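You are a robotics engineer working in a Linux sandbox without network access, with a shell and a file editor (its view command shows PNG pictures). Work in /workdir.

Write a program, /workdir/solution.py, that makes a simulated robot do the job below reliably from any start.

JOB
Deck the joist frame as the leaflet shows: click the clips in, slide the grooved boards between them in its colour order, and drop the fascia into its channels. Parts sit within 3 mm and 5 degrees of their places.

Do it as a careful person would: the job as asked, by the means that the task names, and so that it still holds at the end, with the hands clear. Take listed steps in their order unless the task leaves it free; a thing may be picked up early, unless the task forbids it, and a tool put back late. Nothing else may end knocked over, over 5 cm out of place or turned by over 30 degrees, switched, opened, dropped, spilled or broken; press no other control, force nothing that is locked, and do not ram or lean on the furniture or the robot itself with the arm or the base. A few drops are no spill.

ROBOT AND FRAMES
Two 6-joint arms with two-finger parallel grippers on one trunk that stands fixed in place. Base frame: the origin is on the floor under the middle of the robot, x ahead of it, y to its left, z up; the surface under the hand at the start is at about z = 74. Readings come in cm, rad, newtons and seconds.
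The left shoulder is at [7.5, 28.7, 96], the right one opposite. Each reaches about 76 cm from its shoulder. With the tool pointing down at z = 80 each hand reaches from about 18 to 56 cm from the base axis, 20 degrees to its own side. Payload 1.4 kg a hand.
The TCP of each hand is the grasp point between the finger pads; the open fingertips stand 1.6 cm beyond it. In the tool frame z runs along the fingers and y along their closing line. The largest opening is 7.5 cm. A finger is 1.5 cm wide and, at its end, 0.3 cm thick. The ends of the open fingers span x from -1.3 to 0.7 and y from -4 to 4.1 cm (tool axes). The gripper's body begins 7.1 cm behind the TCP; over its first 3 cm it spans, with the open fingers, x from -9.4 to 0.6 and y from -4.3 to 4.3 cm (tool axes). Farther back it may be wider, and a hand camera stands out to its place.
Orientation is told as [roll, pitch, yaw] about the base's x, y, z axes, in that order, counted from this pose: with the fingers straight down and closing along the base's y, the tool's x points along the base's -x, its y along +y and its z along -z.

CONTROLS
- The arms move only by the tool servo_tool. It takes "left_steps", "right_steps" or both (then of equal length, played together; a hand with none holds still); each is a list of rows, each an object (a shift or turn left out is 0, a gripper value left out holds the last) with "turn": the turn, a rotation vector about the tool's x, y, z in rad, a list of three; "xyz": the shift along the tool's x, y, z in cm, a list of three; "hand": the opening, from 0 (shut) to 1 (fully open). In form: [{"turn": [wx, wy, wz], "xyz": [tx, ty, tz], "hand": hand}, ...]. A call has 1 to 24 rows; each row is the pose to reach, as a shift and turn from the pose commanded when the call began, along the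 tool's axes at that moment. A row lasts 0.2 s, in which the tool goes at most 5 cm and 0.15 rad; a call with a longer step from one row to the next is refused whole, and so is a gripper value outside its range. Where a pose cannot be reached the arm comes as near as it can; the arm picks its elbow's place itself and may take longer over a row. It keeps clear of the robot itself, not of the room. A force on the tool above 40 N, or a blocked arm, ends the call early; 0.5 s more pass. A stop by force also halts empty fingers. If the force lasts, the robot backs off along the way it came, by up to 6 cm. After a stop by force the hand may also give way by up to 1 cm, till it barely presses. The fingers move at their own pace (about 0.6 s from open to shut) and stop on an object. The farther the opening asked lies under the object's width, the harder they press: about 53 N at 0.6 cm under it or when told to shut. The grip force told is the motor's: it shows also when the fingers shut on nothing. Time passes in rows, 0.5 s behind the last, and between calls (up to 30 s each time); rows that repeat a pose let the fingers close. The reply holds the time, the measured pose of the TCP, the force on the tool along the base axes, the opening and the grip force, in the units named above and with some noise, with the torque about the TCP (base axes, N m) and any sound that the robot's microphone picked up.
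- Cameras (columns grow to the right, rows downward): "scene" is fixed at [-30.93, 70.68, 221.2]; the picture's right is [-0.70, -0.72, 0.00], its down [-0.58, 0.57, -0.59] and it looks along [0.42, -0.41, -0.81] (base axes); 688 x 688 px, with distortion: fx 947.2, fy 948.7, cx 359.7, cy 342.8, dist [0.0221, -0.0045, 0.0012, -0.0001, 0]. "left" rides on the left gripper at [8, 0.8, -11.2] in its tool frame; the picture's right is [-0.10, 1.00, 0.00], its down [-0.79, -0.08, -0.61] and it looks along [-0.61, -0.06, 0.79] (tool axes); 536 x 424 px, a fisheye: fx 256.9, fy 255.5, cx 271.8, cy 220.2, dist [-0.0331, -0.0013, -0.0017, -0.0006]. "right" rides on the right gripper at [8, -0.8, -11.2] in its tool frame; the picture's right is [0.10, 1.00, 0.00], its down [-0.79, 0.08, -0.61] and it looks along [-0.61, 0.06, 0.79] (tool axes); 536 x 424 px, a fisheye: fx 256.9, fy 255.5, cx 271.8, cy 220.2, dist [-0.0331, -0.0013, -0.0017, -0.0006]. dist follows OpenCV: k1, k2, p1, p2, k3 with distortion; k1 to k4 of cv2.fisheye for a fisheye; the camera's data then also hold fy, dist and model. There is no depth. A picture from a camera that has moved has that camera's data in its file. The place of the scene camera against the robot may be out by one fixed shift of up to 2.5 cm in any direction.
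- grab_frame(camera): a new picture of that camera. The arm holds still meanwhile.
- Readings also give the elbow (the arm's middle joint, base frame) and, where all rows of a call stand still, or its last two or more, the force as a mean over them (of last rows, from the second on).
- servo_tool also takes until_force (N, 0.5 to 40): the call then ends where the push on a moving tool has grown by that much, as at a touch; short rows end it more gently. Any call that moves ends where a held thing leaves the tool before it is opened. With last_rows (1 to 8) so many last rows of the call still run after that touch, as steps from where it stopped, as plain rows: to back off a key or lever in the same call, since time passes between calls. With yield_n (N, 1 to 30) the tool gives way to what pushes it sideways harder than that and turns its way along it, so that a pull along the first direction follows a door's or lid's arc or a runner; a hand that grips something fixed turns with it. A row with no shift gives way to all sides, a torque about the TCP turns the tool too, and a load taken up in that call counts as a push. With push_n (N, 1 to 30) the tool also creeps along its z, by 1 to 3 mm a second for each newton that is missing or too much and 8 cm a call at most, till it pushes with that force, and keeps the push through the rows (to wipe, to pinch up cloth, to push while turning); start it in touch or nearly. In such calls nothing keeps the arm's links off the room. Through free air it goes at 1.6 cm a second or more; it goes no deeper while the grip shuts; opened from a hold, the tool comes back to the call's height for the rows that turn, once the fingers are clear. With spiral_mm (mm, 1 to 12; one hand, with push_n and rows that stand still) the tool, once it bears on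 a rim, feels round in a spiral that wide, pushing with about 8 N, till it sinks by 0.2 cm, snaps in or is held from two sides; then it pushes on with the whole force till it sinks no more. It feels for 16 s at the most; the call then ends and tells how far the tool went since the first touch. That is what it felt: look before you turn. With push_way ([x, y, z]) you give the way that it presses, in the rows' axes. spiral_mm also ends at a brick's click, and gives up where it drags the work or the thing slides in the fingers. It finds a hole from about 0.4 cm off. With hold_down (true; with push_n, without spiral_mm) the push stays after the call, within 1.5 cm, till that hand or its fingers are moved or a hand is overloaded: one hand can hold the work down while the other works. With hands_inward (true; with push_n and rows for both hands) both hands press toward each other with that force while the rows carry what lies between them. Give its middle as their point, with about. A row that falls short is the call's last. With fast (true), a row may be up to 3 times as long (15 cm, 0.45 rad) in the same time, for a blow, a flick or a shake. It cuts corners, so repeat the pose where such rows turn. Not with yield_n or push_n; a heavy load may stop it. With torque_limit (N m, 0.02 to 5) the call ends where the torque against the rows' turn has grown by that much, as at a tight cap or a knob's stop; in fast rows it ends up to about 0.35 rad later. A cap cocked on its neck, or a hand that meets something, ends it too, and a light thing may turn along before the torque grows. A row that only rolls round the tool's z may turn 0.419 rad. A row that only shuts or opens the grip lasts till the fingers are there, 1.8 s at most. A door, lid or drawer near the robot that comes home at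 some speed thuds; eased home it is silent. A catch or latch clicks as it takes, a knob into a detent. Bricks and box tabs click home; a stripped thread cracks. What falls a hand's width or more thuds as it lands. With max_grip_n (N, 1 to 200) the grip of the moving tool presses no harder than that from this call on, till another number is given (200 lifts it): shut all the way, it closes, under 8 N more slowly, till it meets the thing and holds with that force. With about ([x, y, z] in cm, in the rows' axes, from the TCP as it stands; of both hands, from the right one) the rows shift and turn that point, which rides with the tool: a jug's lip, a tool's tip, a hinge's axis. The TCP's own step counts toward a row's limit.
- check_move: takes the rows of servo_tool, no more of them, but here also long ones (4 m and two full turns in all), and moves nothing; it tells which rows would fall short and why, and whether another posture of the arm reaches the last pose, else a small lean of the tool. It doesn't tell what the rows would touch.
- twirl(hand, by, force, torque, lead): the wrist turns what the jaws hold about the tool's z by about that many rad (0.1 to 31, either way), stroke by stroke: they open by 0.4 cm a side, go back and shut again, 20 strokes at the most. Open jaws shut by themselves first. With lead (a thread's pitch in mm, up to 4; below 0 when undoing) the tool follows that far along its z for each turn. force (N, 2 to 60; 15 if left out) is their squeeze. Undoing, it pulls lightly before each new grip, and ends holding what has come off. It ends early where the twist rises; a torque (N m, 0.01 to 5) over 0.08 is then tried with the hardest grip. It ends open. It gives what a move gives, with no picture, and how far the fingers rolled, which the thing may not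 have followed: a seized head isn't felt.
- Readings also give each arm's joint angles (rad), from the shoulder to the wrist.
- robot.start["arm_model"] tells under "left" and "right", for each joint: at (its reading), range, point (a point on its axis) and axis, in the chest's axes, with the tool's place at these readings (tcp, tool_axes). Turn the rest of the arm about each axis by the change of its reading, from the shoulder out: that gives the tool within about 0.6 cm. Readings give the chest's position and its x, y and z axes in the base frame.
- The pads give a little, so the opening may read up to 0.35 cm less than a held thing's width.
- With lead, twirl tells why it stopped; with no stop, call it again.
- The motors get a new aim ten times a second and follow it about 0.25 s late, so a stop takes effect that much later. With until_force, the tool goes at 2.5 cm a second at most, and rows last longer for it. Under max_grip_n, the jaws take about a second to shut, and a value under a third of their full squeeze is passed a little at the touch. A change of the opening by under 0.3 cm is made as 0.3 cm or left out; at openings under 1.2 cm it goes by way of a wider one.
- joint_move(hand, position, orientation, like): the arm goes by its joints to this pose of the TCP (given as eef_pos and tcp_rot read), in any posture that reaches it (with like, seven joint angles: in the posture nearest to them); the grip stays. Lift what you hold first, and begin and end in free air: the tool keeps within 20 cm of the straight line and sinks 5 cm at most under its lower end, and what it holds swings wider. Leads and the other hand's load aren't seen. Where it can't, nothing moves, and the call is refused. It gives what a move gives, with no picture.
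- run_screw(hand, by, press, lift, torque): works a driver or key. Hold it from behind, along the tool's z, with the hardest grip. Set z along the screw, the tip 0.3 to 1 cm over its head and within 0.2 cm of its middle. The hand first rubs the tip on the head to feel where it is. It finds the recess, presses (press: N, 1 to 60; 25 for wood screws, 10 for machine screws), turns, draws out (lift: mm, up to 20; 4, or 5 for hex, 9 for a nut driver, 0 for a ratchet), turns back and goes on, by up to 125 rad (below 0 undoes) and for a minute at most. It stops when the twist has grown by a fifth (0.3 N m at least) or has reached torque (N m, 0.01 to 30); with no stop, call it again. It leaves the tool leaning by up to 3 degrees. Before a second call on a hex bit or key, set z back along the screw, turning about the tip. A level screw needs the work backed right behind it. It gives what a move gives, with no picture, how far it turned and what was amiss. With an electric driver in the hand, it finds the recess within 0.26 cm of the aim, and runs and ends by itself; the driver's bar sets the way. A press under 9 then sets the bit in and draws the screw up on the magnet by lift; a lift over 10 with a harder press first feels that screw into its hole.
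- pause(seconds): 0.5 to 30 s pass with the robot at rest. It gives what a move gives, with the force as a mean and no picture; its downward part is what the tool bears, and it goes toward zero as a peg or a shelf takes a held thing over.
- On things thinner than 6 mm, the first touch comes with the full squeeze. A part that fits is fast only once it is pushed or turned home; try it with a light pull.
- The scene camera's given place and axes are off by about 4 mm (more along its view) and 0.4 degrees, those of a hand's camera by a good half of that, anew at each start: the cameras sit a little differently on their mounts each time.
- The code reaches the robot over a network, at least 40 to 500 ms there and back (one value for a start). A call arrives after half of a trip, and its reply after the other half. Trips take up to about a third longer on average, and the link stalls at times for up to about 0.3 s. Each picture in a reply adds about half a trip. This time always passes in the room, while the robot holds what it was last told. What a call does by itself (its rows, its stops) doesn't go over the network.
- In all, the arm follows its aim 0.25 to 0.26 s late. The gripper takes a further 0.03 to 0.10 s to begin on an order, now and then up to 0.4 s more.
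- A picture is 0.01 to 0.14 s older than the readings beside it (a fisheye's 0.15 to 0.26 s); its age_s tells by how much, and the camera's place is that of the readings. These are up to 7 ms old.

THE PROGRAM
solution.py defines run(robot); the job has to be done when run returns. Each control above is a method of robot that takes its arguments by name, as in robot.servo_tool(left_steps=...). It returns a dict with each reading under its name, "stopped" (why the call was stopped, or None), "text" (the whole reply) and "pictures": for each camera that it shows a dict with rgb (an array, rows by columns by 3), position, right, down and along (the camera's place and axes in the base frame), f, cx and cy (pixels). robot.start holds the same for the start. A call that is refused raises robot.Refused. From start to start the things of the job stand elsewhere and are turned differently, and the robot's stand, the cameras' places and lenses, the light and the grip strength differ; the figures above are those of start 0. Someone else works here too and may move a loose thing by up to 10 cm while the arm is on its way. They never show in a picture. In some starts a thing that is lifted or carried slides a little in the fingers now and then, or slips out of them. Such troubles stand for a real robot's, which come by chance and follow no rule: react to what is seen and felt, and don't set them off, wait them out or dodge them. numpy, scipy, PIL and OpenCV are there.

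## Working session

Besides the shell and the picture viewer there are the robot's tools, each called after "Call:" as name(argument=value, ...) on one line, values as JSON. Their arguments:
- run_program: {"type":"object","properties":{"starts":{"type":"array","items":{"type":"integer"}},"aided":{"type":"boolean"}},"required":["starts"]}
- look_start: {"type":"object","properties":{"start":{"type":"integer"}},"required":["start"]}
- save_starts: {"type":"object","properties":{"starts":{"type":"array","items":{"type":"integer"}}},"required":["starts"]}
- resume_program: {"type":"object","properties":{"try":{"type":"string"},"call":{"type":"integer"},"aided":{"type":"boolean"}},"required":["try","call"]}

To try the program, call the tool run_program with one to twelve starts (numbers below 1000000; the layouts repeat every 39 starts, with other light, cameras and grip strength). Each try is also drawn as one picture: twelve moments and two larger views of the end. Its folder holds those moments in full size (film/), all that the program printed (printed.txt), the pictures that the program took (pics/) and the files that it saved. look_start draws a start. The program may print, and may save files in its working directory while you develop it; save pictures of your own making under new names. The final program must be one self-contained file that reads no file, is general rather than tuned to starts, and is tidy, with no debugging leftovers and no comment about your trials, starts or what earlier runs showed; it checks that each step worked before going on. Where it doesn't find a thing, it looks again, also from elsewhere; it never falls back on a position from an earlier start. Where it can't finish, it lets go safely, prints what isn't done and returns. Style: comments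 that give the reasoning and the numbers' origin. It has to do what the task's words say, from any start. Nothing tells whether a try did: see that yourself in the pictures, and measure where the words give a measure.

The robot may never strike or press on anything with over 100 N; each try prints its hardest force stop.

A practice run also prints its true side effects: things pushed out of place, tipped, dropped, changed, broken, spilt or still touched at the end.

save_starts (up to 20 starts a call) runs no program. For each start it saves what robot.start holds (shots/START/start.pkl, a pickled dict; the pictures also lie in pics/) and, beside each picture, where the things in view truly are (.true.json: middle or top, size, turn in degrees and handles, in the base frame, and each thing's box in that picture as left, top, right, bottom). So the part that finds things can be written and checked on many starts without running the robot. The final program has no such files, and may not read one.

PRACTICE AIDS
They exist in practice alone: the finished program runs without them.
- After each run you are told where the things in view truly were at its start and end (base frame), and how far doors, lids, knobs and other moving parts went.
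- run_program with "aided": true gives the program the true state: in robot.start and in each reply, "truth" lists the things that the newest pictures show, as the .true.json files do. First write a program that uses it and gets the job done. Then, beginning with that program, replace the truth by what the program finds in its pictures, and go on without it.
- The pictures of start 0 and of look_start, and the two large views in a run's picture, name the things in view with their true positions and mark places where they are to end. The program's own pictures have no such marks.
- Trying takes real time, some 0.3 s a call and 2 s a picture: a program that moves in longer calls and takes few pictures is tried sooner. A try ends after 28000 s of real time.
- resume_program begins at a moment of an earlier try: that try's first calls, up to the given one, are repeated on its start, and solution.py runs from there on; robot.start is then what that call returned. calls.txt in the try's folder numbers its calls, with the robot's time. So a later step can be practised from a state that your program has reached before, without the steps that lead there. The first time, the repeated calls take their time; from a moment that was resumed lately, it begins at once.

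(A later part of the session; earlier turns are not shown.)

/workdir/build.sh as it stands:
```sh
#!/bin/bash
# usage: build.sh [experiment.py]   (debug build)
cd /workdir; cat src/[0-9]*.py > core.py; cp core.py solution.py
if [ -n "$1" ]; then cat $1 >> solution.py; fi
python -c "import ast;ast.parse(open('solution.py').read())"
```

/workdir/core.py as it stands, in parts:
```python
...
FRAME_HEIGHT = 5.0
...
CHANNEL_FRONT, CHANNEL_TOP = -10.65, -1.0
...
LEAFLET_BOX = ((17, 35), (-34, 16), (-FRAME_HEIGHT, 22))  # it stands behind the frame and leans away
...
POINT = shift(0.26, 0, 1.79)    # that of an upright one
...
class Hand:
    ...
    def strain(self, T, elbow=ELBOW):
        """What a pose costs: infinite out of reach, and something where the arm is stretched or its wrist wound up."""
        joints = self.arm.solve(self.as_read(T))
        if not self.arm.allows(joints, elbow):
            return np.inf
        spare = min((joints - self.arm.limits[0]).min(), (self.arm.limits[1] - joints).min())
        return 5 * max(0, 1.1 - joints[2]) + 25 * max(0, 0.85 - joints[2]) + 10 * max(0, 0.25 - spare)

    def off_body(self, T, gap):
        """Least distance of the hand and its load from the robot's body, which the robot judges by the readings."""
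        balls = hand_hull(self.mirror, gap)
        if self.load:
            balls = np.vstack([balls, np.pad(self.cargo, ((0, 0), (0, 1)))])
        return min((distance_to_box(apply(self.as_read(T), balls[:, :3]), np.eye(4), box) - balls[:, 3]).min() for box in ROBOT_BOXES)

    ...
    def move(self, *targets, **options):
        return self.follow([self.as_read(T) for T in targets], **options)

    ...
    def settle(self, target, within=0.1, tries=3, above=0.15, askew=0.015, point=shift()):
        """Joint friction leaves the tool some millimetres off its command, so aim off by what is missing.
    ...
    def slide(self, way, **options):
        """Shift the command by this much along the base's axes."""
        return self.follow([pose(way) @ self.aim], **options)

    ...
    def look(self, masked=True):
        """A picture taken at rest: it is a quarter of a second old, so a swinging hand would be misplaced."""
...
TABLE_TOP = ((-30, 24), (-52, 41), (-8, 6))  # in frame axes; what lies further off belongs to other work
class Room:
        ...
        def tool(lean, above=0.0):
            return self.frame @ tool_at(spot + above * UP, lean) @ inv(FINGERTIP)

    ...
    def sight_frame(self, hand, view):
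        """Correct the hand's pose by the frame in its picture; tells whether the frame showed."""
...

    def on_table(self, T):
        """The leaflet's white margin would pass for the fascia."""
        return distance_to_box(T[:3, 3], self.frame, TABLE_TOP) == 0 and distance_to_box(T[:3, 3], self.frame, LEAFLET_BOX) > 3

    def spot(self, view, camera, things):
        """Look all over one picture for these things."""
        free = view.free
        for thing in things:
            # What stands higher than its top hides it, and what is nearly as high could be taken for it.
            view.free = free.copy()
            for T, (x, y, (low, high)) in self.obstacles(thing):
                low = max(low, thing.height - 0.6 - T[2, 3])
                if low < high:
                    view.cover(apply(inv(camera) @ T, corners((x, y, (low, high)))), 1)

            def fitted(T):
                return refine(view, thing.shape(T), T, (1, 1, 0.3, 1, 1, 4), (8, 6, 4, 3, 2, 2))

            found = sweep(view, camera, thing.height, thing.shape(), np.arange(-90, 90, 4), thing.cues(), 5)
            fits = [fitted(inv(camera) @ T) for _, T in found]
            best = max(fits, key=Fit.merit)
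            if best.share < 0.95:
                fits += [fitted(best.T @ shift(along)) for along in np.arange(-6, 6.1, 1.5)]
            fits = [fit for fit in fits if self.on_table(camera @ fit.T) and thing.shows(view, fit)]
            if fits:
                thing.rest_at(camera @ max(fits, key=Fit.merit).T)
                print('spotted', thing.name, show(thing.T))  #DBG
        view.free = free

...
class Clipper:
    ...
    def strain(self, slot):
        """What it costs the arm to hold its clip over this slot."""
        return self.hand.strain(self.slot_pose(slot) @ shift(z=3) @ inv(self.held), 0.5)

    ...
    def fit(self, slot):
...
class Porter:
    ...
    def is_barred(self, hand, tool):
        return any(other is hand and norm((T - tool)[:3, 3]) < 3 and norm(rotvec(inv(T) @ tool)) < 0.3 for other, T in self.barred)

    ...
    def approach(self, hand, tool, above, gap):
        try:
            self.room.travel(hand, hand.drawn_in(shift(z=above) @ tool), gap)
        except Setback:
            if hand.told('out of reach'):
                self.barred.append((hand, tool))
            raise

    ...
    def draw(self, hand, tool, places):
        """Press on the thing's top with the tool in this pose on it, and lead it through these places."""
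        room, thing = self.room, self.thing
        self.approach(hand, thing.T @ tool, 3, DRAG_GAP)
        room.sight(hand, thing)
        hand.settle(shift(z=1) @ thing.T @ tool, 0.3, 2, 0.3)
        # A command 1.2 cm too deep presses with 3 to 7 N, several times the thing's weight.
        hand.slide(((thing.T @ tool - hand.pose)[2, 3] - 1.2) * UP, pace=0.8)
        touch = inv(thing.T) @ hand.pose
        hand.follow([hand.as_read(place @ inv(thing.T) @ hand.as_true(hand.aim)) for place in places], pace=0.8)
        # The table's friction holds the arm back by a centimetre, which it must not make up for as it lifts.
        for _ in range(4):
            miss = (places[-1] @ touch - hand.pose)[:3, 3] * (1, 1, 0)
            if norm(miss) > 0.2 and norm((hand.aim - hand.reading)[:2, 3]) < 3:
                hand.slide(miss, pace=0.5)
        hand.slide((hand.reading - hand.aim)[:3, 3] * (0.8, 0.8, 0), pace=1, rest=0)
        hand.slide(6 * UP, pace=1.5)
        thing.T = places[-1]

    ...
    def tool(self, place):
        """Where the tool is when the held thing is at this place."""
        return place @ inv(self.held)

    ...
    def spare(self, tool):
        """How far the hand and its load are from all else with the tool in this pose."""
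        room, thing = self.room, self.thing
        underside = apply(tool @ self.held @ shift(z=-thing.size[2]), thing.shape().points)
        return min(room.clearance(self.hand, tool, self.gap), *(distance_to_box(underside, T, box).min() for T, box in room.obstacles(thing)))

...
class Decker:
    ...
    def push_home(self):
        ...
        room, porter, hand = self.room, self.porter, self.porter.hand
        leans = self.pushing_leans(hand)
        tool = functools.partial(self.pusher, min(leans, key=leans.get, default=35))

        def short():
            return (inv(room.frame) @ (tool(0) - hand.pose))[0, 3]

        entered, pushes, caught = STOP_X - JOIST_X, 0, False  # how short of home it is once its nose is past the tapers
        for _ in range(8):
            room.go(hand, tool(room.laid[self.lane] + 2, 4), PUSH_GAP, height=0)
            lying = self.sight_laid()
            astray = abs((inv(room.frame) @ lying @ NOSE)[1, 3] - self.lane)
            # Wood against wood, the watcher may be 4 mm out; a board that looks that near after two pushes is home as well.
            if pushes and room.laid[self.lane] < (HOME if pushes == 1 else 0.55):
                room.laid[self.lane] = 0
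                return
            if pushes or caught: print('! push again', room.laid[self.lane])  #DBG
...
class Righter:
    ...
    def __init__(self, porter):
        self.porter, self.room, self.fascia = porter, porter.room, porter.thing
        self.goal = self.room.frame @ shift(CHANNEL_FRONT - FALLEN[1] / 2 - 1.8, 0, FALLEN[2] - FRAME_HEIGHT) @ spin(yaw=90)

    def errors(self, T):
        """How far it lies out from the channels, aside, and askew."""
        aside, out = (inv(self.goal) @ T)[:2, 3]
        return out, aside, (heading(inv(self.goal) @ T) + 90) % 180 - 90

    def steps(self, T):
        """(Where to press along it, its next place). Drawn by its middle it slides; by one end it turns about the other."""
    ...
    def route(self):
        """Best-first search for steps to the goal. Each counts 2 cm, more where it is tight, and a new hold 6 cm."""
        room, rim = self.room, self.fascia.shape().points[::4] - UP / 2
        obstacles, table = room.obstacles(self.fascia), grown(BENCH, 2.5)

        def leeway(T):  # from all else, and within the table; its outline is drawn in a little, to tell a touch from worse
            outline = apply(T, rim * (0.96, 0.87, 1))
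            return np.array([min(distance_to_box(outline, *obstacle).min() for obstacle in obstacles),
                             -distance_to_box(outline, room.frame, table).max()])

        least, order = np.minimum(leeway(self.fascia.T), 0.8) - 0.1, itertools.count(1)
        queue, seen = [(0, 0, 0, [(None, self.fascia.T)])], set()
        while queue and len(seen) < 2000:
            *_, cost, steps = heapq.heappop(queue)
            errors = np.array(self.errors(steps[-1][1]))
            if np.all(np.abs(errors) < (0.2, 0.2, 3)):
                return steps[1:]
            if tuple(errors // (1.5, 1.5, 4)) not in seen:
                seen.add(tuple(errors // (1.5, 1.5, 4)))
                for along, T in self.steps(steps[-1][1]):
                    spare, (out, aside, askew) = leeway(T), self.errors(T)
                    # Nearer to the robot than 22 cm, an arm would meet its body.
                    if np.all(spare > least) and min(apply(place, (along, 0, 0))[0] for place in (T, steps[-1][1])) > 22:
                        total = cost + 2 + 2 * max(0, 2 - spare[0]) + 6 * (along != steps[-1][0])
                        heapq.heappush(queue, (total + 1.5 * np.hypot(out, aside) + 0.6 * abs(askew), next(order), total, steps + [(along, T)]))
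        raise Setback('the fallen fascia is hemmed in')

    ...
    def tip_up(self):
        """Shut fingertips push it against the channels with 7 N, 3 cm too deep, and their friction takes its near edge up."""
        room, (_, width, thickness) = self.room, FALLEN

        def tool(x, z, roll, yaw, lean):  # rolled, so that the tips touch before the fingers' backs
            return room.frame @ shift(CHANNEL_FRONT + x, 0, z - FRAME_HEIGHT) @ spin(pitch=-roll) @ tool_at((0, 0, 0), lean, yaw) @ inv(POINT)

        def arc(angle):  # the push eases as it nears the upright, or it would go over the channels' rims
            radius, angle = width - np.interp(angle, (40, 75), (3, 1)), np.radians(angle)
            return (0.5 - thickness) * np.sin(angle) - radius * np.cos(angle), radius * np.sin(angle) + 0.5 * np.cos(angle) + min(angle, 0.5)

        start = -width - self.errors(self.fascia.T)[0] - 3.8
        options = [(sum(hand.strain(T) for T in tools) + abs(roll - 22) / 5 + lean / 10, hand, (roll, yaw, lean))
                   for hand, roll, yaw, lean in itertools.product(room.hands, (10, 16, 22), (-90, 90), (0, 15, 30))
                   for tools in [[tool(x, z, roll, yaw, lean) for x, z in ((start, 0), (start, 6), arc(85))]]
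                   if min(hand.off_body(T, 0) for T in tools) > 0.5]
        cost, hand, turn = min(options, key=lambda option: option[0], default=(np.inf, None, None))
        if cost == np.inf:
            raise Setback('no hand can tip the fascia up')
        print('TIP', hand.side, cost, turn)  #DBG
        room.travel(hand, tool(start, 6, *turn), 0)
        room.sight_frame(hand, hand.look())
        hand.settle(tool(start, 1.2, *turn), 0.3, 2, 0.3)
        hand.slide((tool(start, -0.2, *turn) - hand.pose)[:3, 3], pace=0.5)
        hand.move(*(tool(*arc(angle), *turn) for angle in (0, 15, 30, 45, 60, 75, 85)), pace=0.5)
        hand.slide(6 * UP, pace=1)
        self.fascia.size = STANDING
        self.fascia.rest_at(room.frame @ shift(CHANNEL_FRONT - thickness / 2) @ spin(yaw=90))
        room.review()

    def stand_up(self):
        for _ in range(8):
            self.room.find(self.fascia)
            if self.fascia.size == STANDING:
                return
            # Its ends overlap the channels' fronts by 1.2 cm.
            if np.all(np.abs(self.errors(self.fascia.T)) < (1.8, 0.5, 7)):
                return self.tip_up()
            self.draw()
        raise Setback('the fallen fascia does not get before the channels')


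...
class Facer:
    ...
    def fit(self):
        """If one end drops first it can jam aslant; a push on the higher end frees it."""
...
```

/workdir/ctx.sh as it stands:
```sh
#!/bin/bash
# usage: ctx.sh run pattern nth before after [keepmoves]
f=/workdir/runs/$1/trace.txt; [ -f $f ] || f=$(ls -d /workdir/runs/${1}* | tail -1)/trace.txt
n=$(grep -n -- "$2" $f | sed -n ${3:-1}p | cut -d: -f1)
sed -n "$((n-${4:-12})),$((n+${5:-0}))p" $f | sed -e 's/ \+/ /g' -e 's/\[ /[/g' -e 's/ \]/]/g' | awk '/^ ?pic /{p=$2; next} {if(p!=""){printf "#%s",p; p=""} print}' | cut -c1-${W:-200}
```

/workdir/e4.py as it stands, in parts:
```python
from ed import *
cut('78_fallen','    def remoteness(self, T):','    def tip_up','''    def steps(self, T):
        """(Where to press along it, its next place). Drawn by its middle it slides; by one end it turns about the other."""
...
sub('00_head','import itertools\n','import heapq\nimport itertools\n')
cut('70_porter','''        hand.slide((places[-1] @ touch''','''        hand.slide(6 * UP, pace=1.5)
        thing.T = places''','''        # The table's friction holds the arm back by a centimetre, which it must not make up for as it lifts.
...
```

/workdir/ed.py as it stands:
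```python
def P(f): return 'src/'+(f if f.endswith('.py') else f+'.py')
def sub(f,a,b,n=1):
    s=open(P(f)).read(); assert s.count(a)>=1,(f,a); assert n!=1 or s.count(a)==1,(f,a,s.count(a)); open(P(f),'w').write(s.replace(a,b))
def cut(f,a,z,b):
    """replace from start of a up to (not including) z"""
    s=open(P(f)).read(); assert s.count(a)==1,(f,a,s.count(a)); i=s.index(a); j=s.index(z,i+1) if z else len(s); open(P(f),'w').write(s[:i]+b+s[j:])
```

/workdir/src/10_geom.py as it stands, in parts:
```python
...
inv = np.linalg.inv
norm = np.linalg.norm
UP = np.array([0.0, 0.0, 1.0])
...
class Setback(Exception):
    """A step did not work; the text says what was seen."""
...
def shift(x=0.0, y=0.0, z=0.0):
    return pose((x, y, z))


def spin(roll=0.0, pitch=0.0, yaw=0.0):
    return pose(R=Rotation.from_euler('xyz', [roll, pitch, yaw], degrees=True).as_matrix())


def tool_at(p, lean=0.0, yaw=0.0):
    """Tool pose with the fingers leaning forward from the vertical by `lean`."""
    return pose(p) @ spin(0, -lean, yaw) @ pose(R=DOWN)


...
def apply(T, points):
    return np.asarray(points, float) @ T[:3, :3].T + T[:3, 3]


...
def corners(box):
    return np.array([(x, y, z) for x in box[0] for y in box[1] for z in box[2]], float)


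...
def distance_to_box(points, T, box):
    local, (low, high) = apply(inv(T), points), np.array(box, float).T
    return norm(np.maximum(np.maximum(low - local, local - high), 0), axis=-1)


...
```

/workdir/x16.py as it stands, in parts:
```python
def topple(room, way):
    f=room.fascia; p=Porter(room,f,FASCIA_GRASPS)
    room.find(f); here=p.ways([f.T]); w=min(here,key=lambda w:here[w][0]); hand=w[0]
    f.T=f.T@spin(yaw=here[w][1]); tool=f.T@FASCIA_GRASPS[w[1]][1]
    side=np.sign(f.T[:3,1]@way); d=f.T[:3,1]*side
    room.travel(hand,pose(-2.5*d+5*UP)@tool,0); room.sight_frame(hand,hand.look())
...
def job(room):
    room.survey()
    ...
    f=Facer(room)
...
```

```bash
cd /workdir && for s in 57 70 3 47; do echo == $s; grep -E "DRAW|Setback|TIP|FETCH|CARRY" runs/048_start$s/trace.txt | sed -e 's/ \+/ /g' -e 's/, /,/g' | cut -c1-150 | head -18; done
```

```text
== 57
DRAW right 0 15 [0,0,0,0,0,0,0,0,0,0,0,0,0,0,0] [ 3.62 -27.74 -0.63] [ 0. -0. -0.63]
DRAW left -10 1 [-10,0] [-0.83 -0.89 -5.65] [ 0.43 -0.83 0. ]
DRAW left 0 1 [0] [ 0.15 -0.95 -1.71] [ 0. 0. -1.71]
DRAW left 0 1 [0] [-0.24 -0.62 -1.7 ] [ 0. -0. -1.7]
DRAW left 0 1 [0] [-0.25 -0.58 -1.73] [ 0. -0. -1.73]
DRAW left 0 1 [0] [-0.25 -0.58 -1.7 ] [ 0. 0. -1.7]
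DRAW left 0 1 [0] [-0.27 -0.55 -1.68] [ 0. 0. -1.68]
DRAW left 0 1 [0] [-0.26 -0.53 -1.75] [ 0. 0. -1.75]
Setback: the fallen fascia does not get before the channels.
DRAW left 0 1 [0] [-0.26 -0.52 -1.73] [ 0. 0. -1.73]
TIP left 0.0 (22,-90,0)
FETCH fascia left 3 (np.float64(3.6801907853559865),180) (np.float64(0.28820751537921807),180)
CARRY fascia 10.5
Setback: what the left hand held has slipped out.
FETCH fascia left 3 (np.float64(3.605063290670161),0) (np.float64(0.2825423689801214),180)
CARRY fascia 10.5
CARRY fascia 6.0
CARRY fascia 6.0
== 70
DRAW right 10 2 [10,10,0,0,0,0,0,0,0,0,0,0,-10,-10,0] [ 2.01 -19.4 24.37] [ 4.99 -20.33 10.37]
DRAW right 10 1 [10,0,0,0,0,0,10,10,10,0,0,0,0,0,0,0] [ 5.62 -20.14 12.73] [ 4.12 -19.7 19.73]
DRAW right 0 7 [0,0,0,0,0,0,0,10,10,10,10,0,0,0,0,0,-10,0] [ 4.41 -19.81 17.23] [ 0.99 -8.4 17.23]
DRAW right 10 3 [10,10,10,0,0,0,0,0,0,0] [ 1.25 -9.06 17.06] [ 5. -9.62 0. ]
DRAW right 10 1 [10,0,0,0,-10,-10,0] [ 5.48 -8.44 5.52] [ 3.94 -8.2 12.52]
DRAW left 0 4 [0,0,0,0,-10,-10] [ 3.73 -7.62 10.26] [ 2.32 -0.21 10.26]
DRAW left -10 2 [-10,-10,0] [ 1.96 -2.06 10.35] [-0.34 -1.85 0. ]
DRAW left -10 1 [-10,0] [ 0.09 -1.3 3.19] [-0.63 -1.28 0. ]
Setback: the fallen fascia does not get before the channels.
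DRAW right 0 1 [0] [-0.18 -1.59 2.82] [0. 0. 2.82]
Setback: no hand can tip the fascia up.
Setback: no hand can tip the fascia up.
Setback: no hand can tip the fascia up.
Setback: no hand can tip the fascia up.
Setback: no hand can tip the fascia up.
== 3
DRAW right 0 13 [0,0,0,0,0,0,0,0,0,0,0,0,0,-10,0] [ 0.49 -27.21 5. ] [ 3.31 -2.38 5. ]
DRAW left -10 1 [-10,0,0] [ 2.16 -2.83 4.27] [ 1.21 -2.79 0. ]
DRAW left 0 2 [0,0] [ 0.82 -3.39 2.38] [0. 0. 2.38]
DRAW left 0 1 [0] [-0.66 -0.94 1.88] [0. 0. 1.88]
DRAW left 0 1 [0] [-0.67 -0.86 1.85] [0. 0. 1.85]
DRAW left 0 1 [0] [-0.66 -0.89 1.89] [ 0. -0. 1.89]
Setback: no hand can tip the fascia up.
Setback: no hand can tip the fascia up.
Setback: no hand can tip the fascia up.
Setback: no hand can tip the fascia up.
Setback: no hand can tip the fascia up.
Setback: no hand can tip the fascia up.
== 47
DRAW right 0 10 [0,0,0,0,0,0,0,0,0,0,-10,-10,-10,0] [ 5.14 -20.38 -17.54] [ 3.72 -0.97 -17.54]
DRAW right -10 2 [-10,-10,0] [ 3.4 -1.99 -16.48] [ 0.33 -2.51 -2.48]
DRAW left -10 2 [-10,-10,0] [ 1.32 -1.65 -11.45] [-1.22 -1.9 0. ]
DRAW left 0 1 [0] [-1.29 -2.25 1.82] [0. 0. 1.82]
DRAW left 0 1 [0] [-0.5 -0.7 1.69] [0. 0. 1.69]
TIP left 0.0 (22,-90,0)
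FETCH fascia left 3 (np.float64(3.6801907853559466),180) (np.float64(0.03769097291266538),180)
CARRY fascia 10.5
CARRY fascia 3.0
CARRY fascia 6.0
```

```bash
cd /workdir && cat > e5.py <<'EOF'
from ed import *
cut('70_porter','''        # The table's friction holds the arm back''','''        hand.slide((hand.reading - hand.aim)[:3, 3] * (0.8''','''        # The table's friction holds the arm back by a centimetre, and the fingertips by 5 mm more than the readings tell.
        last_leg = ((places[-1] - [thing.T, *places][-2]) @ touch)[:3, 3]
        for _ in range(4):
            miss = ((places[-1] @ touch - hand.pose)[:3, 3] + 0.5 * last_leg / norm(last_leg)) * (1, 1, 0)
            if norm(miss) > 0.2 and norm((hand.aim - hand.reading)[:2, 3]) < 3:
                hand.slide(miss, pace=0.5)
        # It must not make up for that as it lifts.
''')
sub('78_fallen','FALLEN[1] / 2 - 1.8, 0,','FALLEN[1] / 2 - 1.4, 0,')
cut('78_fallen','''        def tool(x, z, roll''','''        hand.slide(6 * UP, pace=1)''','''        def tool(x, z, yaw, roll=22):  # rolled, so that the tips touch before the fingers' backs
            return room.frame @ shift(CHANNEL_FRONT + x, 0, z - FRAME_HEIGHT) @ spin(pitch=-roll) @ tool_at((0, 0, 0), 0, yaw) @ inv(POINT)

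        def arc(angle):  # the push eases as it nears the upright, or it would go over the channels' rims
            radius, angle = width - np.interp(angle, (40, 75), (3, 1)), np.radians(angle)
            return (0.5 - thickness) * np.sin(angle) - radius * np.cos(angle), radius * np.sin(angle) + 0.5 * np.cos(angle) + min(angle, 0.5)

        start = -width - self.errors(self.fascia.T)[0] - 2.8
        options = [(sum(hand.strain(T) for T in tools) - roll / 5 - min(1, *(hand.off_body(T, 0) for T in tools)), hand, yaw, roll)
                   for hand, yaw, roll in itertools.product(room.hands, (-90, 90), (-8, 0, 10, 22))
                   for tools in [[tool(start, 0, yaw, roll), tool(start, 5, yaw, roll), tool(*arc(0), yaw), tool(*arc(85), yaw)]]
                   if min(hand.off_body(T, 0) for T in tools) > 0.5 and not self.porter.is_barred(hand, tools[0])]
        cost, hand, yaw, roll = min(options, key=lambda option: option[0], default=(np.inf, None, None, None))
        if cost == np.inf:
            raise Setback('no hand can tip the fascia up')
        print('TIP', hand.side, cost, yaw, roll)  #DBG
        self.porter.approach(hand, tool(start, 0, yaw, roll), 5, 0)
        room.sight_frame(hand, hand.look())
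        hand.settle(tool(start, 1.2, yaw, roll), 0.3, 2, 0.3)
        hand.slide((tool(start, -0.2, yaw, roll) - hand.pose)[:3, 3], pace=0.5)
        hand.move(*(tool(*arc(angle), yaw) for angle in (0, 15, 30, 45, 60, 75, 85)), pace=0.5)
''')
sub('78_fallen',"- roll / 5 - min(1, *(hand.off_body(T, 0) for T in tools)), hand","- roll / 5, hand")
sub('78_fallen','for _ in range(8):','for _ in range(10):')
sub('78_fallen','< (1.8, 0.5, 7))','< (1.4, 0.6, 6))')
EOF
python3 e5.py && ./build.sh x16.py && W=200 ./ctx.sh 048_start57 "slipped out" 1 8 0
```

```text
 fascia 0.85/157 moved [2.14 0.15 -0.44] [0.16 1.61 -0.37]
 at [41.72 -0.12 81.5] [0. 0. -90.27] twist [2.28 1.98 0.73]
 l t=342.4 n=5 at [41.71 -0.41 81.19] lag [0.14 0.07 0.38] F [0.2 0. 0.7] gap 2.87/0 
 grasp off [0.13 -0.01 -0.01] [0.14 0.12 0.12]
 l t=344.1 n=3 at [41.71 -0.41 81.18] lag [0.14 0.07 0.37] F [-0.1 0.3 1.8] gap 1.56/52 
 l t=345.8 n=4 at [41.35 -0.02 82.65] lag [-0.22 0.46 -1.16] F [0.4 1.4 -2.7] gap 1.56/52 
CARRY fascia 10.5
 l t=348.2 n=15 at [41.43 -0.19 88.71] lag [1.81 -11.97 -2.98] F [0.1 -0.7 0.3] gap 0.0/40 ['stopped in row 4 (left hand): the held thing left the tool; the commanded pose is now the measured one']
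Setback: what the left hand held has slipped out.
```

Call:
run_program(starts=[70,3,66,78], aided=true)

```text
start 70: the program ran to its end; ended at 158 s after 99 calls; force stops 0; side effects: none; picture: runs/049_start70/film.png
truly, at the start (base frame, cm): grey grooved board middle [48.4, 31.8, 75.2], turned -101.0 degrees; beige grooved board middle [49.3, 42.2, 75.2], turned -96.0 degrees; red grooved board middle [28.5, 37.9, 75.2], turned 17.0 degrees; white fascia board middle [26.3, -8.3, 77.7], turned -60.0 degrees; black deck clip middle [48.1, -12.5, 76.6], turned -105.0 degrees; black deck clip middle [47.1, -16.2, 76.6], turned -105.0 degrees; black deck clip middle [46.2, -19.9, 76.6], turned -105.0 degrees; black deck clip middle [45.2, -23.6, 76.6], turned -105.0 degrees; black deck clip middle [52.9, -13.8, 76.6], turned -105.0 degrees; black deck clip middle [52.0, -17.5, 76.6], turned -105.0 degrees; black deck clip middle [51.0, -21.1, 76.6], turned -105.0 degrees; black deck clip middle [50.0, -24.8, 76.6], turned -105.0 degrees; folded blue t-shirt middle [34.8, -55.2, 77.1], turned -89.0 degrees; folded blue t-shirt middle [35.1, -54.8, 75.0], turned -91.0 degrees; deck leaflet middle [68.6, 13.8, 87.3], turned -91.0 degrees; clip holder middle [49.1, -18.7, 75.0], turned -105.0 degrees
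truly, at the end (base frame, cm): grey grooved board middle [48.4, 31.8, 75.2], turned -101.0 degrees; beige grooved board middle [49.3, 42.2, 75.2], turned -96.0 degrees; red grooved board middle [28.5, 37.9, 75.2], turned 17.0 degrees; white fascia board middle [21.7, -3.5, 74.8], turned -90.0 degrees; black deck clip middle [48.1, -12.5, 76.6], turned -105.0 degrees; black deck clip middle [47.1, -16.2, 76.6], turned -105.0 degrees; black deck clip middle [46.2, -19.9, 76.6], turned -105.0 degrees; black deck clip middle [45.2, -23.6, 76.6], turned -105.0 degrees; black deck clip middle [52.9, -13.8, 76.6], turned -105.0 degrees; black deck clip middle [52.0, -17.5, 76.6], turned -105.0 degrees; black deck clip middle [51.0, -21.1, 76.6], turned -105.0 degrees; black deck clip middle [50.0, -24.8, 76.6], turned -105.0 degrees; clip holder middle [49.1, -18.7, 75.0], turned -105.0 degrees; folded blue t-shirt middle [34.8, -55.2, 77.1], turned -89.0 degrees; folded blue t-shirt middle [35.1, -54.8, 75.0], turned -91.0 degrees; orange border piece middle [37.2, 58.9, 75.1], turned -1.0 degrees
! 70.3 146.6 the fallen fascia is hemmed in
! 154.2 151.8 the fallen fascia is hemmed in
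! 156.1 151.8 the fallen fascia is hemmed in
! 156.1 151.8 the fallen fascia is hemmed in
! 156.1 151.8 the fallen fascia is hemmed in
! 156.1 151.8 the fallen fascia is hemmed in
! False
 34 pics 110s

start 3: the program ran to its end; ended at 299 s after 162 calls; force stops 0; side effects: none; picture: runs/049_start3/film.png
truly, at the start (base frame, cm): grey grooved board middle [47.0, 27.7, 75.2], turned -82.0 degrees; beige grooved board middle [51.9, 38.5, 75.2], turned -93.0 degrees; red grooved board middle [25.1, 28.2, 75.2], turned -22.0 degrees; white fascia board middle [23.6, -23.0, 77.7], turned -80.0 degrees; black deck clip middle [33.1, -13.5, 76.6], turned -86.0 degrees; black deck clip middle [33.3, -17.2, 76.6], turned -86.0 degrees; black deck clip middle [33.6, -21.0, 76.6], turned -86.0 degrees; black deck clip middle [33.9, -24.8, 76.6], turned -86.0 degrees; black deck clip middle [38.1, -13.1, 76.6], turned -86.0 degrees; black deck clip middle [38.3, -16.9, 76.6], turned -86.0 degrees; black deck clip middle [38.6, -20.7, 76.6], turned -86.0 degrees; black deck clip middle [38.9, -24.5, 76.6], turned -86.0 degrees; clip holder middle [36.0, -19.0, 75.0], turned -86.0 degrees; deck leaflet middle [67.2, -4.3, 87.3], turned -89.0 degrees
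truly, at the end (base frame, cm): grey grooved board middle [47.0, 27.7, 75.2], turned -82.0 degrees; beige grooved board middle [51.9, 38.5, 75.2], turned -93.0 degrees; red grooved board middle [25.1, 28.2, 75.2], turned -22.0 degrees; white fascia board middle [33.8, 5.0, 77.8], turned -90.0 degrees; black deck clip middle [33.1, -13.4, 76.6], turned -86.0 degrees; black deck clip middle [33.4, -17.2, 76.6], turned -86.0 degrees; black deck clip middle [33.7, -21.0, 76.6], turned -86.0 degrees; black deck clip middle [33.9, -24.8, 76.6], turned -86.0 degrees; black deck clip middle [38.1, -13.1, 76.6], turned -86.0 degrees; black deck clip middle [38.4, -16.9, 76.6], turned -86.0 degrees; black deck clip middle [38.6, -20.7, 76.6], turned -86.0 degrees; black deck clip middle [38.9, -24.5, 76.6], turned -86.0 degrees; clip holder middle [36.0, -18.9, 75.0], turned -86.0 degrees; orange border piece middle [37.2, 53.9, 75.1], turned -1.0 degrees; folded blue t-shirt middle [34.7, -60.2, 77.1], turned -89.0 degrees; folded blue t-shirt middle [35.0, -59.8, 75.0], turned -91.0 degrees
! 226.7 214.9 what the left hand held has slipped out
! True
 44 pics 199s

start 66: the program ran to its end; ended at 348 s after 195 calls; force stops 0; side effects: none; picture: runs/049_start66/film.png
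truly, at the start (base frame, cm): grey grooved board middle [58.7, 26.5, 75.2], turned -94.0 degrees; beige grooved board middle [60.8, 36.8, 75.2], turned 91.0 degrees; red grooved board middle [38.5, 34.8, 75.2], turned -37.0 degrees; white fascia board middle [36.8, -16.2, 77.7], turned -95.0 degrees; black deck clip middle [51.6, -15.6, 76.6], turned -110.0 degrees; black deck clip middle [50.3, -19.2, 76.6], turned -110.0 degrees; black deck clip middle [49.1, -22.8, 76.6], turned -110.0 degrees; black deck clip middle [47.8, -26.3, 76.6], turned -110.0 degrees; black deck clip middle [56.3, -17.3, 76.6], turned -110.0 degrees; black deck clip middle [55.1, -20.9, 76.6], turned -110.0 degrees; black deck clip middle [53.8, -24.4, 76.6], turned -110.0 degrees; black deck clip middle [52.5, -28.0, 76.6], turned -110.0 degrees; folded blue t-shirt middle [44.8, -60.2, 77.1], turned -89.0 degrees; folded blue t-shirt middle [45.1, -59.8, 75.0], turned -91.0 degrees; clip holder middle [52.1, -21.8, 75.0], turned -110.0 degrees
truly, at the end (base frame, cm): grey grooved board middle [58.7, 26.5, 75.2], turned -94.0 degrees; beige grooved board middle [60.8, 36.8, 75.2], turned 91.0 degrees; red grooved board middle [38.5, 34.8, 75.2], turned -37.0 degrees; white fascia board middle [43.7, 5.0, 77.7], turned -90.0 degrees; black deck clip middle [51.6, -15.6, 76.6], turned -110.0 degrees; black deck clip middle [50.3, -19.2, 76.6], turned -110.0 degrees; black deck clip middle [49.1, -22.8, 76.6], turned -110.0 degrees; black deck clip middle [47.8, -26.3, 76.6], turned -110.0 degrees; black deck clip middle [56.3, -17.3, 76.6], turned -110.0 degrees; black deck clip middle [55.1, -20.9, 76.6], turned -110.0 degrees; black deck clip middle [53.8, -24.4, 76.6], turned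 -110.0 degrees; black deck clip middle [52.5, -28.0, 76.6], turned -110.0 degrees; clip holder middle [52.1, -21.8, 75.0], turned -110.0 degrees; orange border piece middle [47.2, 53.9, 75.1], turned -1.0 degrees; folded blue t-shirt middle [44.8, -60.2, 77.1], turned -89.0 degrees
! 64.3 55.3 no hand can move the fascia to a better place
! True
 67 pics 259s

start 78: the program ran to its end; ended at 153 s after 89 calls; force stops 0; side effects: none; picture: runs/049_start78/film.png
truly, at the start (base frame, cm): grey grooved board middle [67.3, 26.1, 75.2], turned -98.0 degrees; beige grooved board middle [59.8, 37.1, 75.2], turned -91.0 degrees; red grooved board middle [35.6, 23.8, 75.2], turned 30.0 degrees; white fascia board middle [32.8, -18.5, 77.7], turned -101.0 degrees; black deck clip middle [41.6, -18.4, 76.6], turned -83.0 degrees; black deck clip middle [42.0, -22.1, 76.6], turned -83.0 degrees; black deck clip middle [42.4, -25.9, 76.6], turned -83.0 degrees; black deck clip middle [42.8, -29.7, 76.6], turned -83.0 degrees; black deck clip middle [46.5, -17.8, 76.6], turned -83.0 degrees; black deck clip middle [46.9, -21.6, 76.6], turned -83.0 degrees; black deck clip middle [47.4, -25.4, 76.6], turned -83.0 degrees; black deck clip middle [47.8, -29.1, 76.6], turned -83.0 degrees; folded blue t-shirt middle [44.8, -60.2, 77.1], turned -89.0 degrees; folded blue t-shirt middle [45.1, -59.8, 75.0], turned -91.0 degrees; clip holder middle [44.7, -23.7, 75.0], turned -83.0 degrees
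truly, at the end (base frame, cm): grey grooved board middle [67.3, 26.1, 75.2], turned -98.0 degrees; beige grooved board middle [59.8, 37.1, 75.2], turned -91.0 degrees; red grooved board middle [35.6, 23.8, 75.2], turned 30.0 degrees; white fascia board middle [35.2, -18.9, 75.8], turned -96.0 degrees; black deck clip middle [41.7, -18.3, 76.6], turned -84.0 degrees; black deck clip middle [42.1, -22.1, 76.6], turned -84.0 degrees; black deck clip middle [42.5, -25.9, 76.6], turned -84.0 degrees; black deck clip middle [42.9, -29.7, 76.6], turned -84.0 degrees; black deck clip middle [46.7, -17.9, 76.6], turned -84.0 degrees; black deck clip middle [47.1, -21.6, 76.6], turned -84.0 degrees; black deck clip middle [47.5, -25.4, 76.6], turned -84.0 degrees; black deck clip middle [47.9, -29.2, 76.6], turned -84.0 degrees; clip holder middle [44.8, -23.8, 75.0], turned -84.0 degrees; orange border piece middle [47.2, 53.9, 75.1], turned -1.0 degrees; folded blue t-shirt middle [44.8, -60.2, 77.1], turned -89.0 degrees; folded blue t-shirt middle [45.1, -59.8, 75.0], turned -91.0 degrees
! 62.9 53.5 no hand can move the fascia to a better place
! 100.4 91.1 no hand can move the fascia to a better place
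! 141.2 128.4 the fallen fascia is hemmed in
! 146.3 148.7 the fallen fascia is hemmed in
! 146.3 148.7 the fallen fascia is hemmed in
! 146.3 148.7 the fallen fascia is hemmed in
! False
 42 pics 119s
```

```bash
cd /workdir && for s in 70 66 78; do echo == $s; grep -E "DRAW|Setback|TIP|FETCH|spotted fascia|review fascia" runs/049_start$s/trace.txt | sed -e 's/ \+/ /g' -e 's/, /,/g' | cut -c1-150 | head -14; done
```

```text
== 70
spotted fascia [26.56 -8.32 81.5 ] [ 0. 0. -59.68]
 review fascia [0.34 0.03]
spotted fascia [25.13 -9.67 75.6 ] [ 0. 0. -65.21]
DRAW right 10 2 [10,10,0,0,0,0,0,0,0,0,0,0,0,10,10,-10,0,10] [ 2.41 -19.41 24.75] [ 5.38 -20.36 10.75]
DRAW right 10 1 [10,0,0,0,0,0,10,10,10,0,0,0,0,0,0,0] [ 6.28 -20.28 12.96] [ 4.78 -19.83 19.96]
DRAW right 0 4 [0,0,0,0,10,10,10,0,0,0,0,0,0,0,0] [ 4.68 -19.86 18.66] [ 0.44 -13.61 18.66]
DRAW right 10 3 [10,10,10,0,0,0,0,0,0,0,0] [ 0.48 -12.99 19.17] [ 4.68 -13.7 0. ]
Setback: the fallen fascia is hemmed in.
 review fascia []
Setback: the fallen fascia is hemmed in.
 review fascia []
Setback: the fallen fascia is hemmed in.
 review fascia []
Setback: the fallen fascia is hemmed in.
== 66
spotted fascia [ 36.83 -15.95 81.5 ] [ 0. 0. 84.36]
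 review fascia [0.3 0.04]
spotted fascia [ 66.72 -13.58 81.5 ] [ 0. 0. -44.73]
Setback: no hand can move the fascia to a better place.
 review fascia [0.25 0.21]
spotted fascia [ 32.92 -15.61 75.6 ] [ 0. 0. 84.94]
DRAW right 0 11 [0,0,0,0,0,0,0,0,0,0,0,-10] [ 4.47 -20.8 -4.83] [ 1.65 0.03 -4.83]
DRAW left 10 1 [10,0] [ 1.22 -0.61 -5.07] [ 2.35 -0.56 0. ]
DRAW left 0 1 [0] [ 2.5 -0.85 0.39] [0. 0. 0.39]
TIP left -4.4 -90 22
 review fascia [0.99 0.99]
FETCH fascia left 3 (np.float64(3.6801907853559865),180) (np.float64(0.01528551882218565),180)
== 78
spotted fascia [ 33.02 -18.43 81.5 ] [ 0. 0. 79.5]
 review fascia [0.5 0.04]
spotted fascia [ 65.41 -15.15 81.5 ] [ 0. 0. -46.93]
Setback: no hand can move the fascia to a better place.
 review fascia [0.25 0.22]
spotted fascia [ 65.29 -15.06 81.5 ] [ 0. 0. -47.2]
Setback: no hand can move the fascia to a better place.
 review fascia [0.28 0.26]
spotted fascia [ 34.98 -18.69 75.6 ] [ 0. 0. 83.69]
Setback: the fallen fascia is hemmed in.
 review fascia [0.93 0.94]
Setback: the fallen fascia is hemmed in.
 review fascia [0.93 0.94]
Setback: the fallen fascia is hemmed in.
```

```bash
cd /workdir && cat src/20_vision.py | sed -n 150,344p
```

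```text
        low, high = np.array(box, float).T
        a, b = (low + 0.03 - points) / way, (high - 0.03 - points) / way
        enter, leave = np.minimum(a, b).max(1), np.maximum(a, b).min(1)
        hidden |= (leave > np.maximum(enter, 0)) & (enter < 1)
    return hidden


def edge_offsets(image, tints, pixels, normals, reach, weak=0.06):
    """Offset in pixels along each normal to the clearest dark-to-bright step, and whether there is one."""
    steps = np.arange(-reach - 1.5, reach + 1.51, 0.5)
    across = normals[:, ::-1] * [-1.2, 1.2]
    lines = pixels[:, None] + steps[None, :, None] * normals[:, None]
    colours = sum(sample(image, lines + k * across[:, None], cv2.INTER_CUBIC) for k in (-1, 0, 1)) / 3
    profile = (colours * tints[:, None]).sum(2)
    rise, steps = profile[:, 4:] - profile[:, :-4], steps[2:-2]
    mid = rise[:, 1:-1]
    peaks = (mid >= rise[:, :-2]) & (mid >= rise[:, 2:]) & (mid > weak * (np.abs(profile[:, 3:-3]) + 25))
    merit = np.where(peaks, np.sqrt(np.abs(mid)) * np.exp(-0.5 * (steps[1:-1] / reach) ** 2), 0)
    rows, k = np.arange(len(pixels)), merit.argmax(1) + 1
    a, b, c = rise[rows, k - 1], rise[rows, k], rise[rows, k + 1]
    return steps[k] + 0.25 * (a - c) / np.minimum(a - 2 * b + c, -1e-6), merit.max(1) > 0


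def nudged(T, step):
    return T @ pose(step[:3], turned(step[3:]))


class Fit:
    """A shape's pose in the camera frame; `share` of the `count` samples in sight lie on an edge."""

    def __init__(self, T, share, count):
        self.T, self.share, self.count = T, share, count

    def hits(self):
        return self.share * self.count

    def merit(self):
        """A sample off the edges weighs twice as much against it, or a part half out of sight would be drawn into the picture."""
        return (3 * self.share - 2) * self.count


def refine(view, shape, guess, slack, reaches=(6, 4, 3, 2, 2), start=None):
    """Gauss-Newton fit of a pose to the picture's edges.

    `slack` holds the expected errors of the guess along (cm) and about
    (degrees) the shape's own axes; they settle what the edges leave open.
    """
    prior = 1 / np.r_[slack[:3], np.radians(slack[3:])] ** 2
    T = guess if start is None else start
    for reach in reaches:
        pixels, normals, seen = shape.outline(view, T)
        offsets, found = edge_offsets(view.colour, shape.tints, pixels, normals, reach)
        slope = np.stack([((view.project(apply(T, shape.points + 0.01 * axis)) - pixels) * normals).sum(1) / 0.01
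                          for axis in np.eye(3)], 1)
        J = np.hstack([slope, np.cross(shape.points, slope)])
        drift = inv(guess) @ T
        drift = np.r_[drift[:3, 3], rotvec(drift)]
        step = np.zeros(6)
        for scale in (reach, reach / 2, reach / 4, reach / 4):
            # Edges are good to about 0.5 px; far outliers count next to nothing.
            weight = (seen & found) / (1 + ((offsets - J @ step) / scale) ** 2) ** 2 / 0.5 ** 2
            step = np.linalg.solve(J.T @ (weight[:, None] * J) + np.diag(prior), J.T @ (weight * offsets) - prior * drift)
        T = nudged(T, step)
    hits = seen & found & (np.abs(offsets - J @ step) < 0.9)
    return Fit(T, hits.sum() / max(seen.sum(), 1), int(seen.sum()))


def search(view, shape, guess, slack, radius=24, starts=1):
    """Like refine, but first slides the outline over the picture by up to `radius` pixels.

    Further starts are drawn from the slack, for guesses that are off in scale or turn too.
    """
    tints, kinds = np.unique(shape.tints, axis=0, return_inverse=True)
    images = [cv2.GaussianBlur(view.mix(tint), (0, 0), 1.5) for tint in tints]
    slopes = [np.dstack(np.gradient(image)[::-1]) / (np.abs(image)[..., None] + 25) * view.free[..., None] for image in images]
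    span = np.arange(-radius, radius + 1, 2.0)
    slides = np.stack(np.meshgrid(span, span), -1).reshape(-1, 2)
    draws = np.random.default_rng(0).normal(size=(starts, 6)) * np.r_[slack[:3], np.radians(slack[3:])]
    draws[0] = 0
    fits = []
    for draw in draws:
        T = nudged(guess, draw)
        pixels, normals, seen = shape.outline(view, T)
        if seen.sum() < 8:
            continue
        merit = 0
        for kind, slope in enumerate(slopes):
            own = seen & (kinds.ravel() == kind)
            merit += np.tanh((sample(slope, pixels[own] + slides[:, None]) * normals[own]).sum(2) / 0.04).sum(1)
        pixels = pixels[seen]
        slide = slides[np.argmax(merit * (1 - 0.1 * (slides ** 2).sum(1) / radius ** 2))]
        before, after = view.rays(pixels.mean(0)), view.rays(pixels.mean(0) + slide)
        T = pose((after - before) * norm(apply(T, shape.points[seen].mean(0)))) @ T
        fits.append(refine(view, shape, guess, slack, (8, 6, 4, 3, 2, 2), T))
    return max(fits, key=Fit.hits, default=Fit(guess, 0.0, 0))


def box_outline(thing, T):
    """The edges of a box-shaped thing that show when it stands like this before the camera."""
    size, groove = thing.size, thing.groove
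    half, axes, edges = np.array(size) / 2 - thing.inset, np.eye(3), []
    middle = -size[2] / 2 * axes[2]
    eye = inv(T)[:3, 3] - middle
    for a, b, c in ((0, 1, 2), (0, 2, 1), (1, 2, 0)):
        for sa, sb in ((1, 1), (1, -1), (-1, 1), (-1, -1)):
            spot, run = sa * half[a] * axes[a] + sb * half[b] * axes[b], (half[c] - 0.15) * axes[c]
            way = eye - spot
            # How wide the two faces look (rad; below 0 when turned away). One of under 4 px blurs into its edge.
            widths = np.array([sa * way[a] * size[b], sb * way[b] * size[a]]) / (way @ way)
            if widths.max() > 0 and not 0 < widths.min() < 0.015:
                inward = np.cross(run, way) / norm(np.cross(run, way))
                edges.append((middle + spot - run, middle + spot + run, inward * np.sign(-inward @ spot), int(np.clip(4 * size[c], 6, 45))))
    if (abs(eye[1]) - half[1]) * size[2] / (eye @ eye) > 0.03:
        side, end = np.sign(eye[1]) * half[1], half[0] - 0.15
        edges += [((-end, side, z), (end, side, z), (0, 0, lip), 25) for z, lip in zip(groove, (-1, 1))]
    return Shape(edges, LIGHT)


def track(view, thing, guess, slack):
    """Fit a box against any background: its edges are where its own hue gives way to any other colour.

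    Poses are drawn from the slack, then ever closer round the best ones, and the last are refined.
    """
    def own(shades):
        # The hue of its top, give or take 0.2. On its sides that deepens, and the wood's glow makes it yellower.
        off = shades[..., 1:] - np.clip(shades[..., 1:], thing.colour[1:], 2.5 * thing.colour[1:] + (0, 0.5))
        return np.exp(-(norm(off, axis=-1) / 0.27) ** 4)

    spread, draw = np.r_[slack[:3], np.radians(slack[3:])], np.random.default_rng(0).normal
    shape, best = box_outline(thing, guess), np.zeros((1, 6))
    _, normals, seen = shape.outline(view, guess)
    blocked = ~seen & view.sees(view.project(apply(guess, shape.points)))
    for scale, width, keep in ((1, 4, 40), (0.4, 3, 20), (0.2, 2.5, 10), (0.1, 2, 4)):
        shades = cv2.GaussianBlur(shade(view.colour), (0, 0), width / 3)
        tries = np.vstack([best, np.resize(best, (2000, 6)) + scale * draw(size=(2000, 6))])
        moves = tries * spread
        pixels = view.project(apply(guess, shape.points @ turned(moves[:, 3:]).transpose(0, 2, 1) + moves[:, None, :3]))
        inside, outside = (sample(shades, pixels + way * normals) for way in (width, -width))
        steps = np.tanh(norm((inside - outside) * HUE_WEIGHTS, axis=-1) / 0.2) * own(inside)
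        # A sample out of sight counts like a doubtful edge, and a far-fetched pose has to be clearly better.
        merit = np.where(view.sees(pixels) & ~blocked, steps, 0.5).mean(1)
        best = tries[np.argsort(0.004 * (tries ** 2).sum(1) - merit)[:keep]]
    fits = []
    for move in best * spread:
        T = nudged(guess, move)
        for reaches in ((3, 2), (2, 2)):
            shape = box_outline(thing, T)
            pixels, normals, _ = shape.outline(view, T)
            inside, outside = (sample(view.colour, pixels + way * normals) for way in (2.5, -2.5))
            change = inside - outside
            change = 3 * change - 2 * change.mean(1, keepdims=True)  # hue counts threefold: grain and shadows leave it alone
            distinct = (norm((shade(inside) - shade(outside)) * HUE_WEIGHTS, axis=1) > 0.05) & (own(shade(inside)) > 0.3)
            shape.tints = distinct[:, None] * change / (norm(change, axis=1, keepdims=True) + 1e-9)
            fit = refine(view, shape, guess, slack, reaches, T)
            T = fit.T
        fits.append(fit)
    return max(fits, key=Fit.hits)


def sweep(view, camera, height, shape, yaws, cues=(), keep=1):
    """Level poses anywhere on the table at which the shape's top edges show best, with their merits.

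    A cue is a rating of colours, and points at one height on the thing whose colours it should rate highly.
    """
    top, seen = view.from_above(view.mix(shape.tint), camera, height)
    top = cv2.GaussianBlur(top, (0, 0), 1.0)
    slope = np.dstack(np.gradient(top)) / (np.abs(top)[..., None] + 25)
    slope *= (cv2.erode(seen.astype(np.uint8), np.ones((3, 3))) / (norm(slope, axis=2) + 0.03))[..., None]
    on_top = np.abs(shape.points[:, 2]) < 0.01
    points, inward = shape.points[on_top], shape.bright[on_top]
    reach = int(norm(points, axis=1).max() / CELL) + 2

    def summed(image, spots, weights):
        kernel = np.zeros((2 * reach + 1, 2 * reach + 1), np.float32)
        np.add.at(kernel, tuple(np.round(spots[:, :2] / CELL).astype(int).T + reach), weights)
        return cv2.filter2D(image.astype(np.float32), -1, kernel, borderType=cv2.BORDER_CONSTANT) / len(spots)

    cues = [(np.multiply(*view.from_above(rate(view.colour).astype(np.float32), camera, height + spots[0, 2])), spots)
            for rate, spots in cues]
    merits = []
    for yaw in yaws:
        T, merit = spin(yaw=yaw), 0
        for axis in (0, 1):
            merit += summed(slope @ T[:2, axis], apply(T, points), inward[:, axis])
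        for ratings, spots in cues:
            merit = np.maximum(merit, 0) * summed(ratings, apply(T, spots), 1)
        merits.append(merit)
    best, which, found = np.max(merits, 0), np.argmax(merits, 0), []
    for _ in range(keep):
        cell = np.unravel_index(best.argmax(), best.shape)
        found.append((best[cell], shift(*GRID[cell], height) @ spin(yaw=yaws[which[cell]])))
        best[norm(GRID - GRID[cell], axis=2) < 2] = -1
    return found
```

```bash
cd /workdir && cat > e5.py <<'EOF'
from ed import *
cut('50_room','''    def on_table(self, T):''','''    def spot(self''','''    def on_table(self, thing, T):
        """The leaflet's drawings could pass for parts, and its white margin for a fascia that reaches up to it."""
        spots = apply(T, corners(thing.box) * (thing is self.fascia))
        return distance_to_box(T[:3, 3], self.frame, TABLE_TOP) == 0 and distance_to_box(spots, self.frame, LEAFLET_BOX).min() > 3

''')
sub('50_room','self.on_table(camera @ fit.T)','self.on_table(thing, camera @ fit.T)')
cut('78_fallen','''                    # Nearer to the robot than 22 cm''','''                        heapq.heappush''','''                    # Nearer to the robot than 25 cm an arm gets cramped, and at 20 cm it meets the robot's body.
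                    cramped = 25 - min(T[0, 3], *(apply(place, (along, 0, 0))[0] for place in (T, steps[-1][1])))
                    if np.all(spare > least) and cramped < 5:
                        total = cost + 2 + 2 * max(0, 2 - spare[0]) + 2 * max(0, cramped) + 6 * (along != steps[-1][0])
''')
EOF
python3 e5.py && ./build.sh x8.py && cat x8.py && cp -r src src_049
```

```text
def run(robot): dev_run(robot,work)
```

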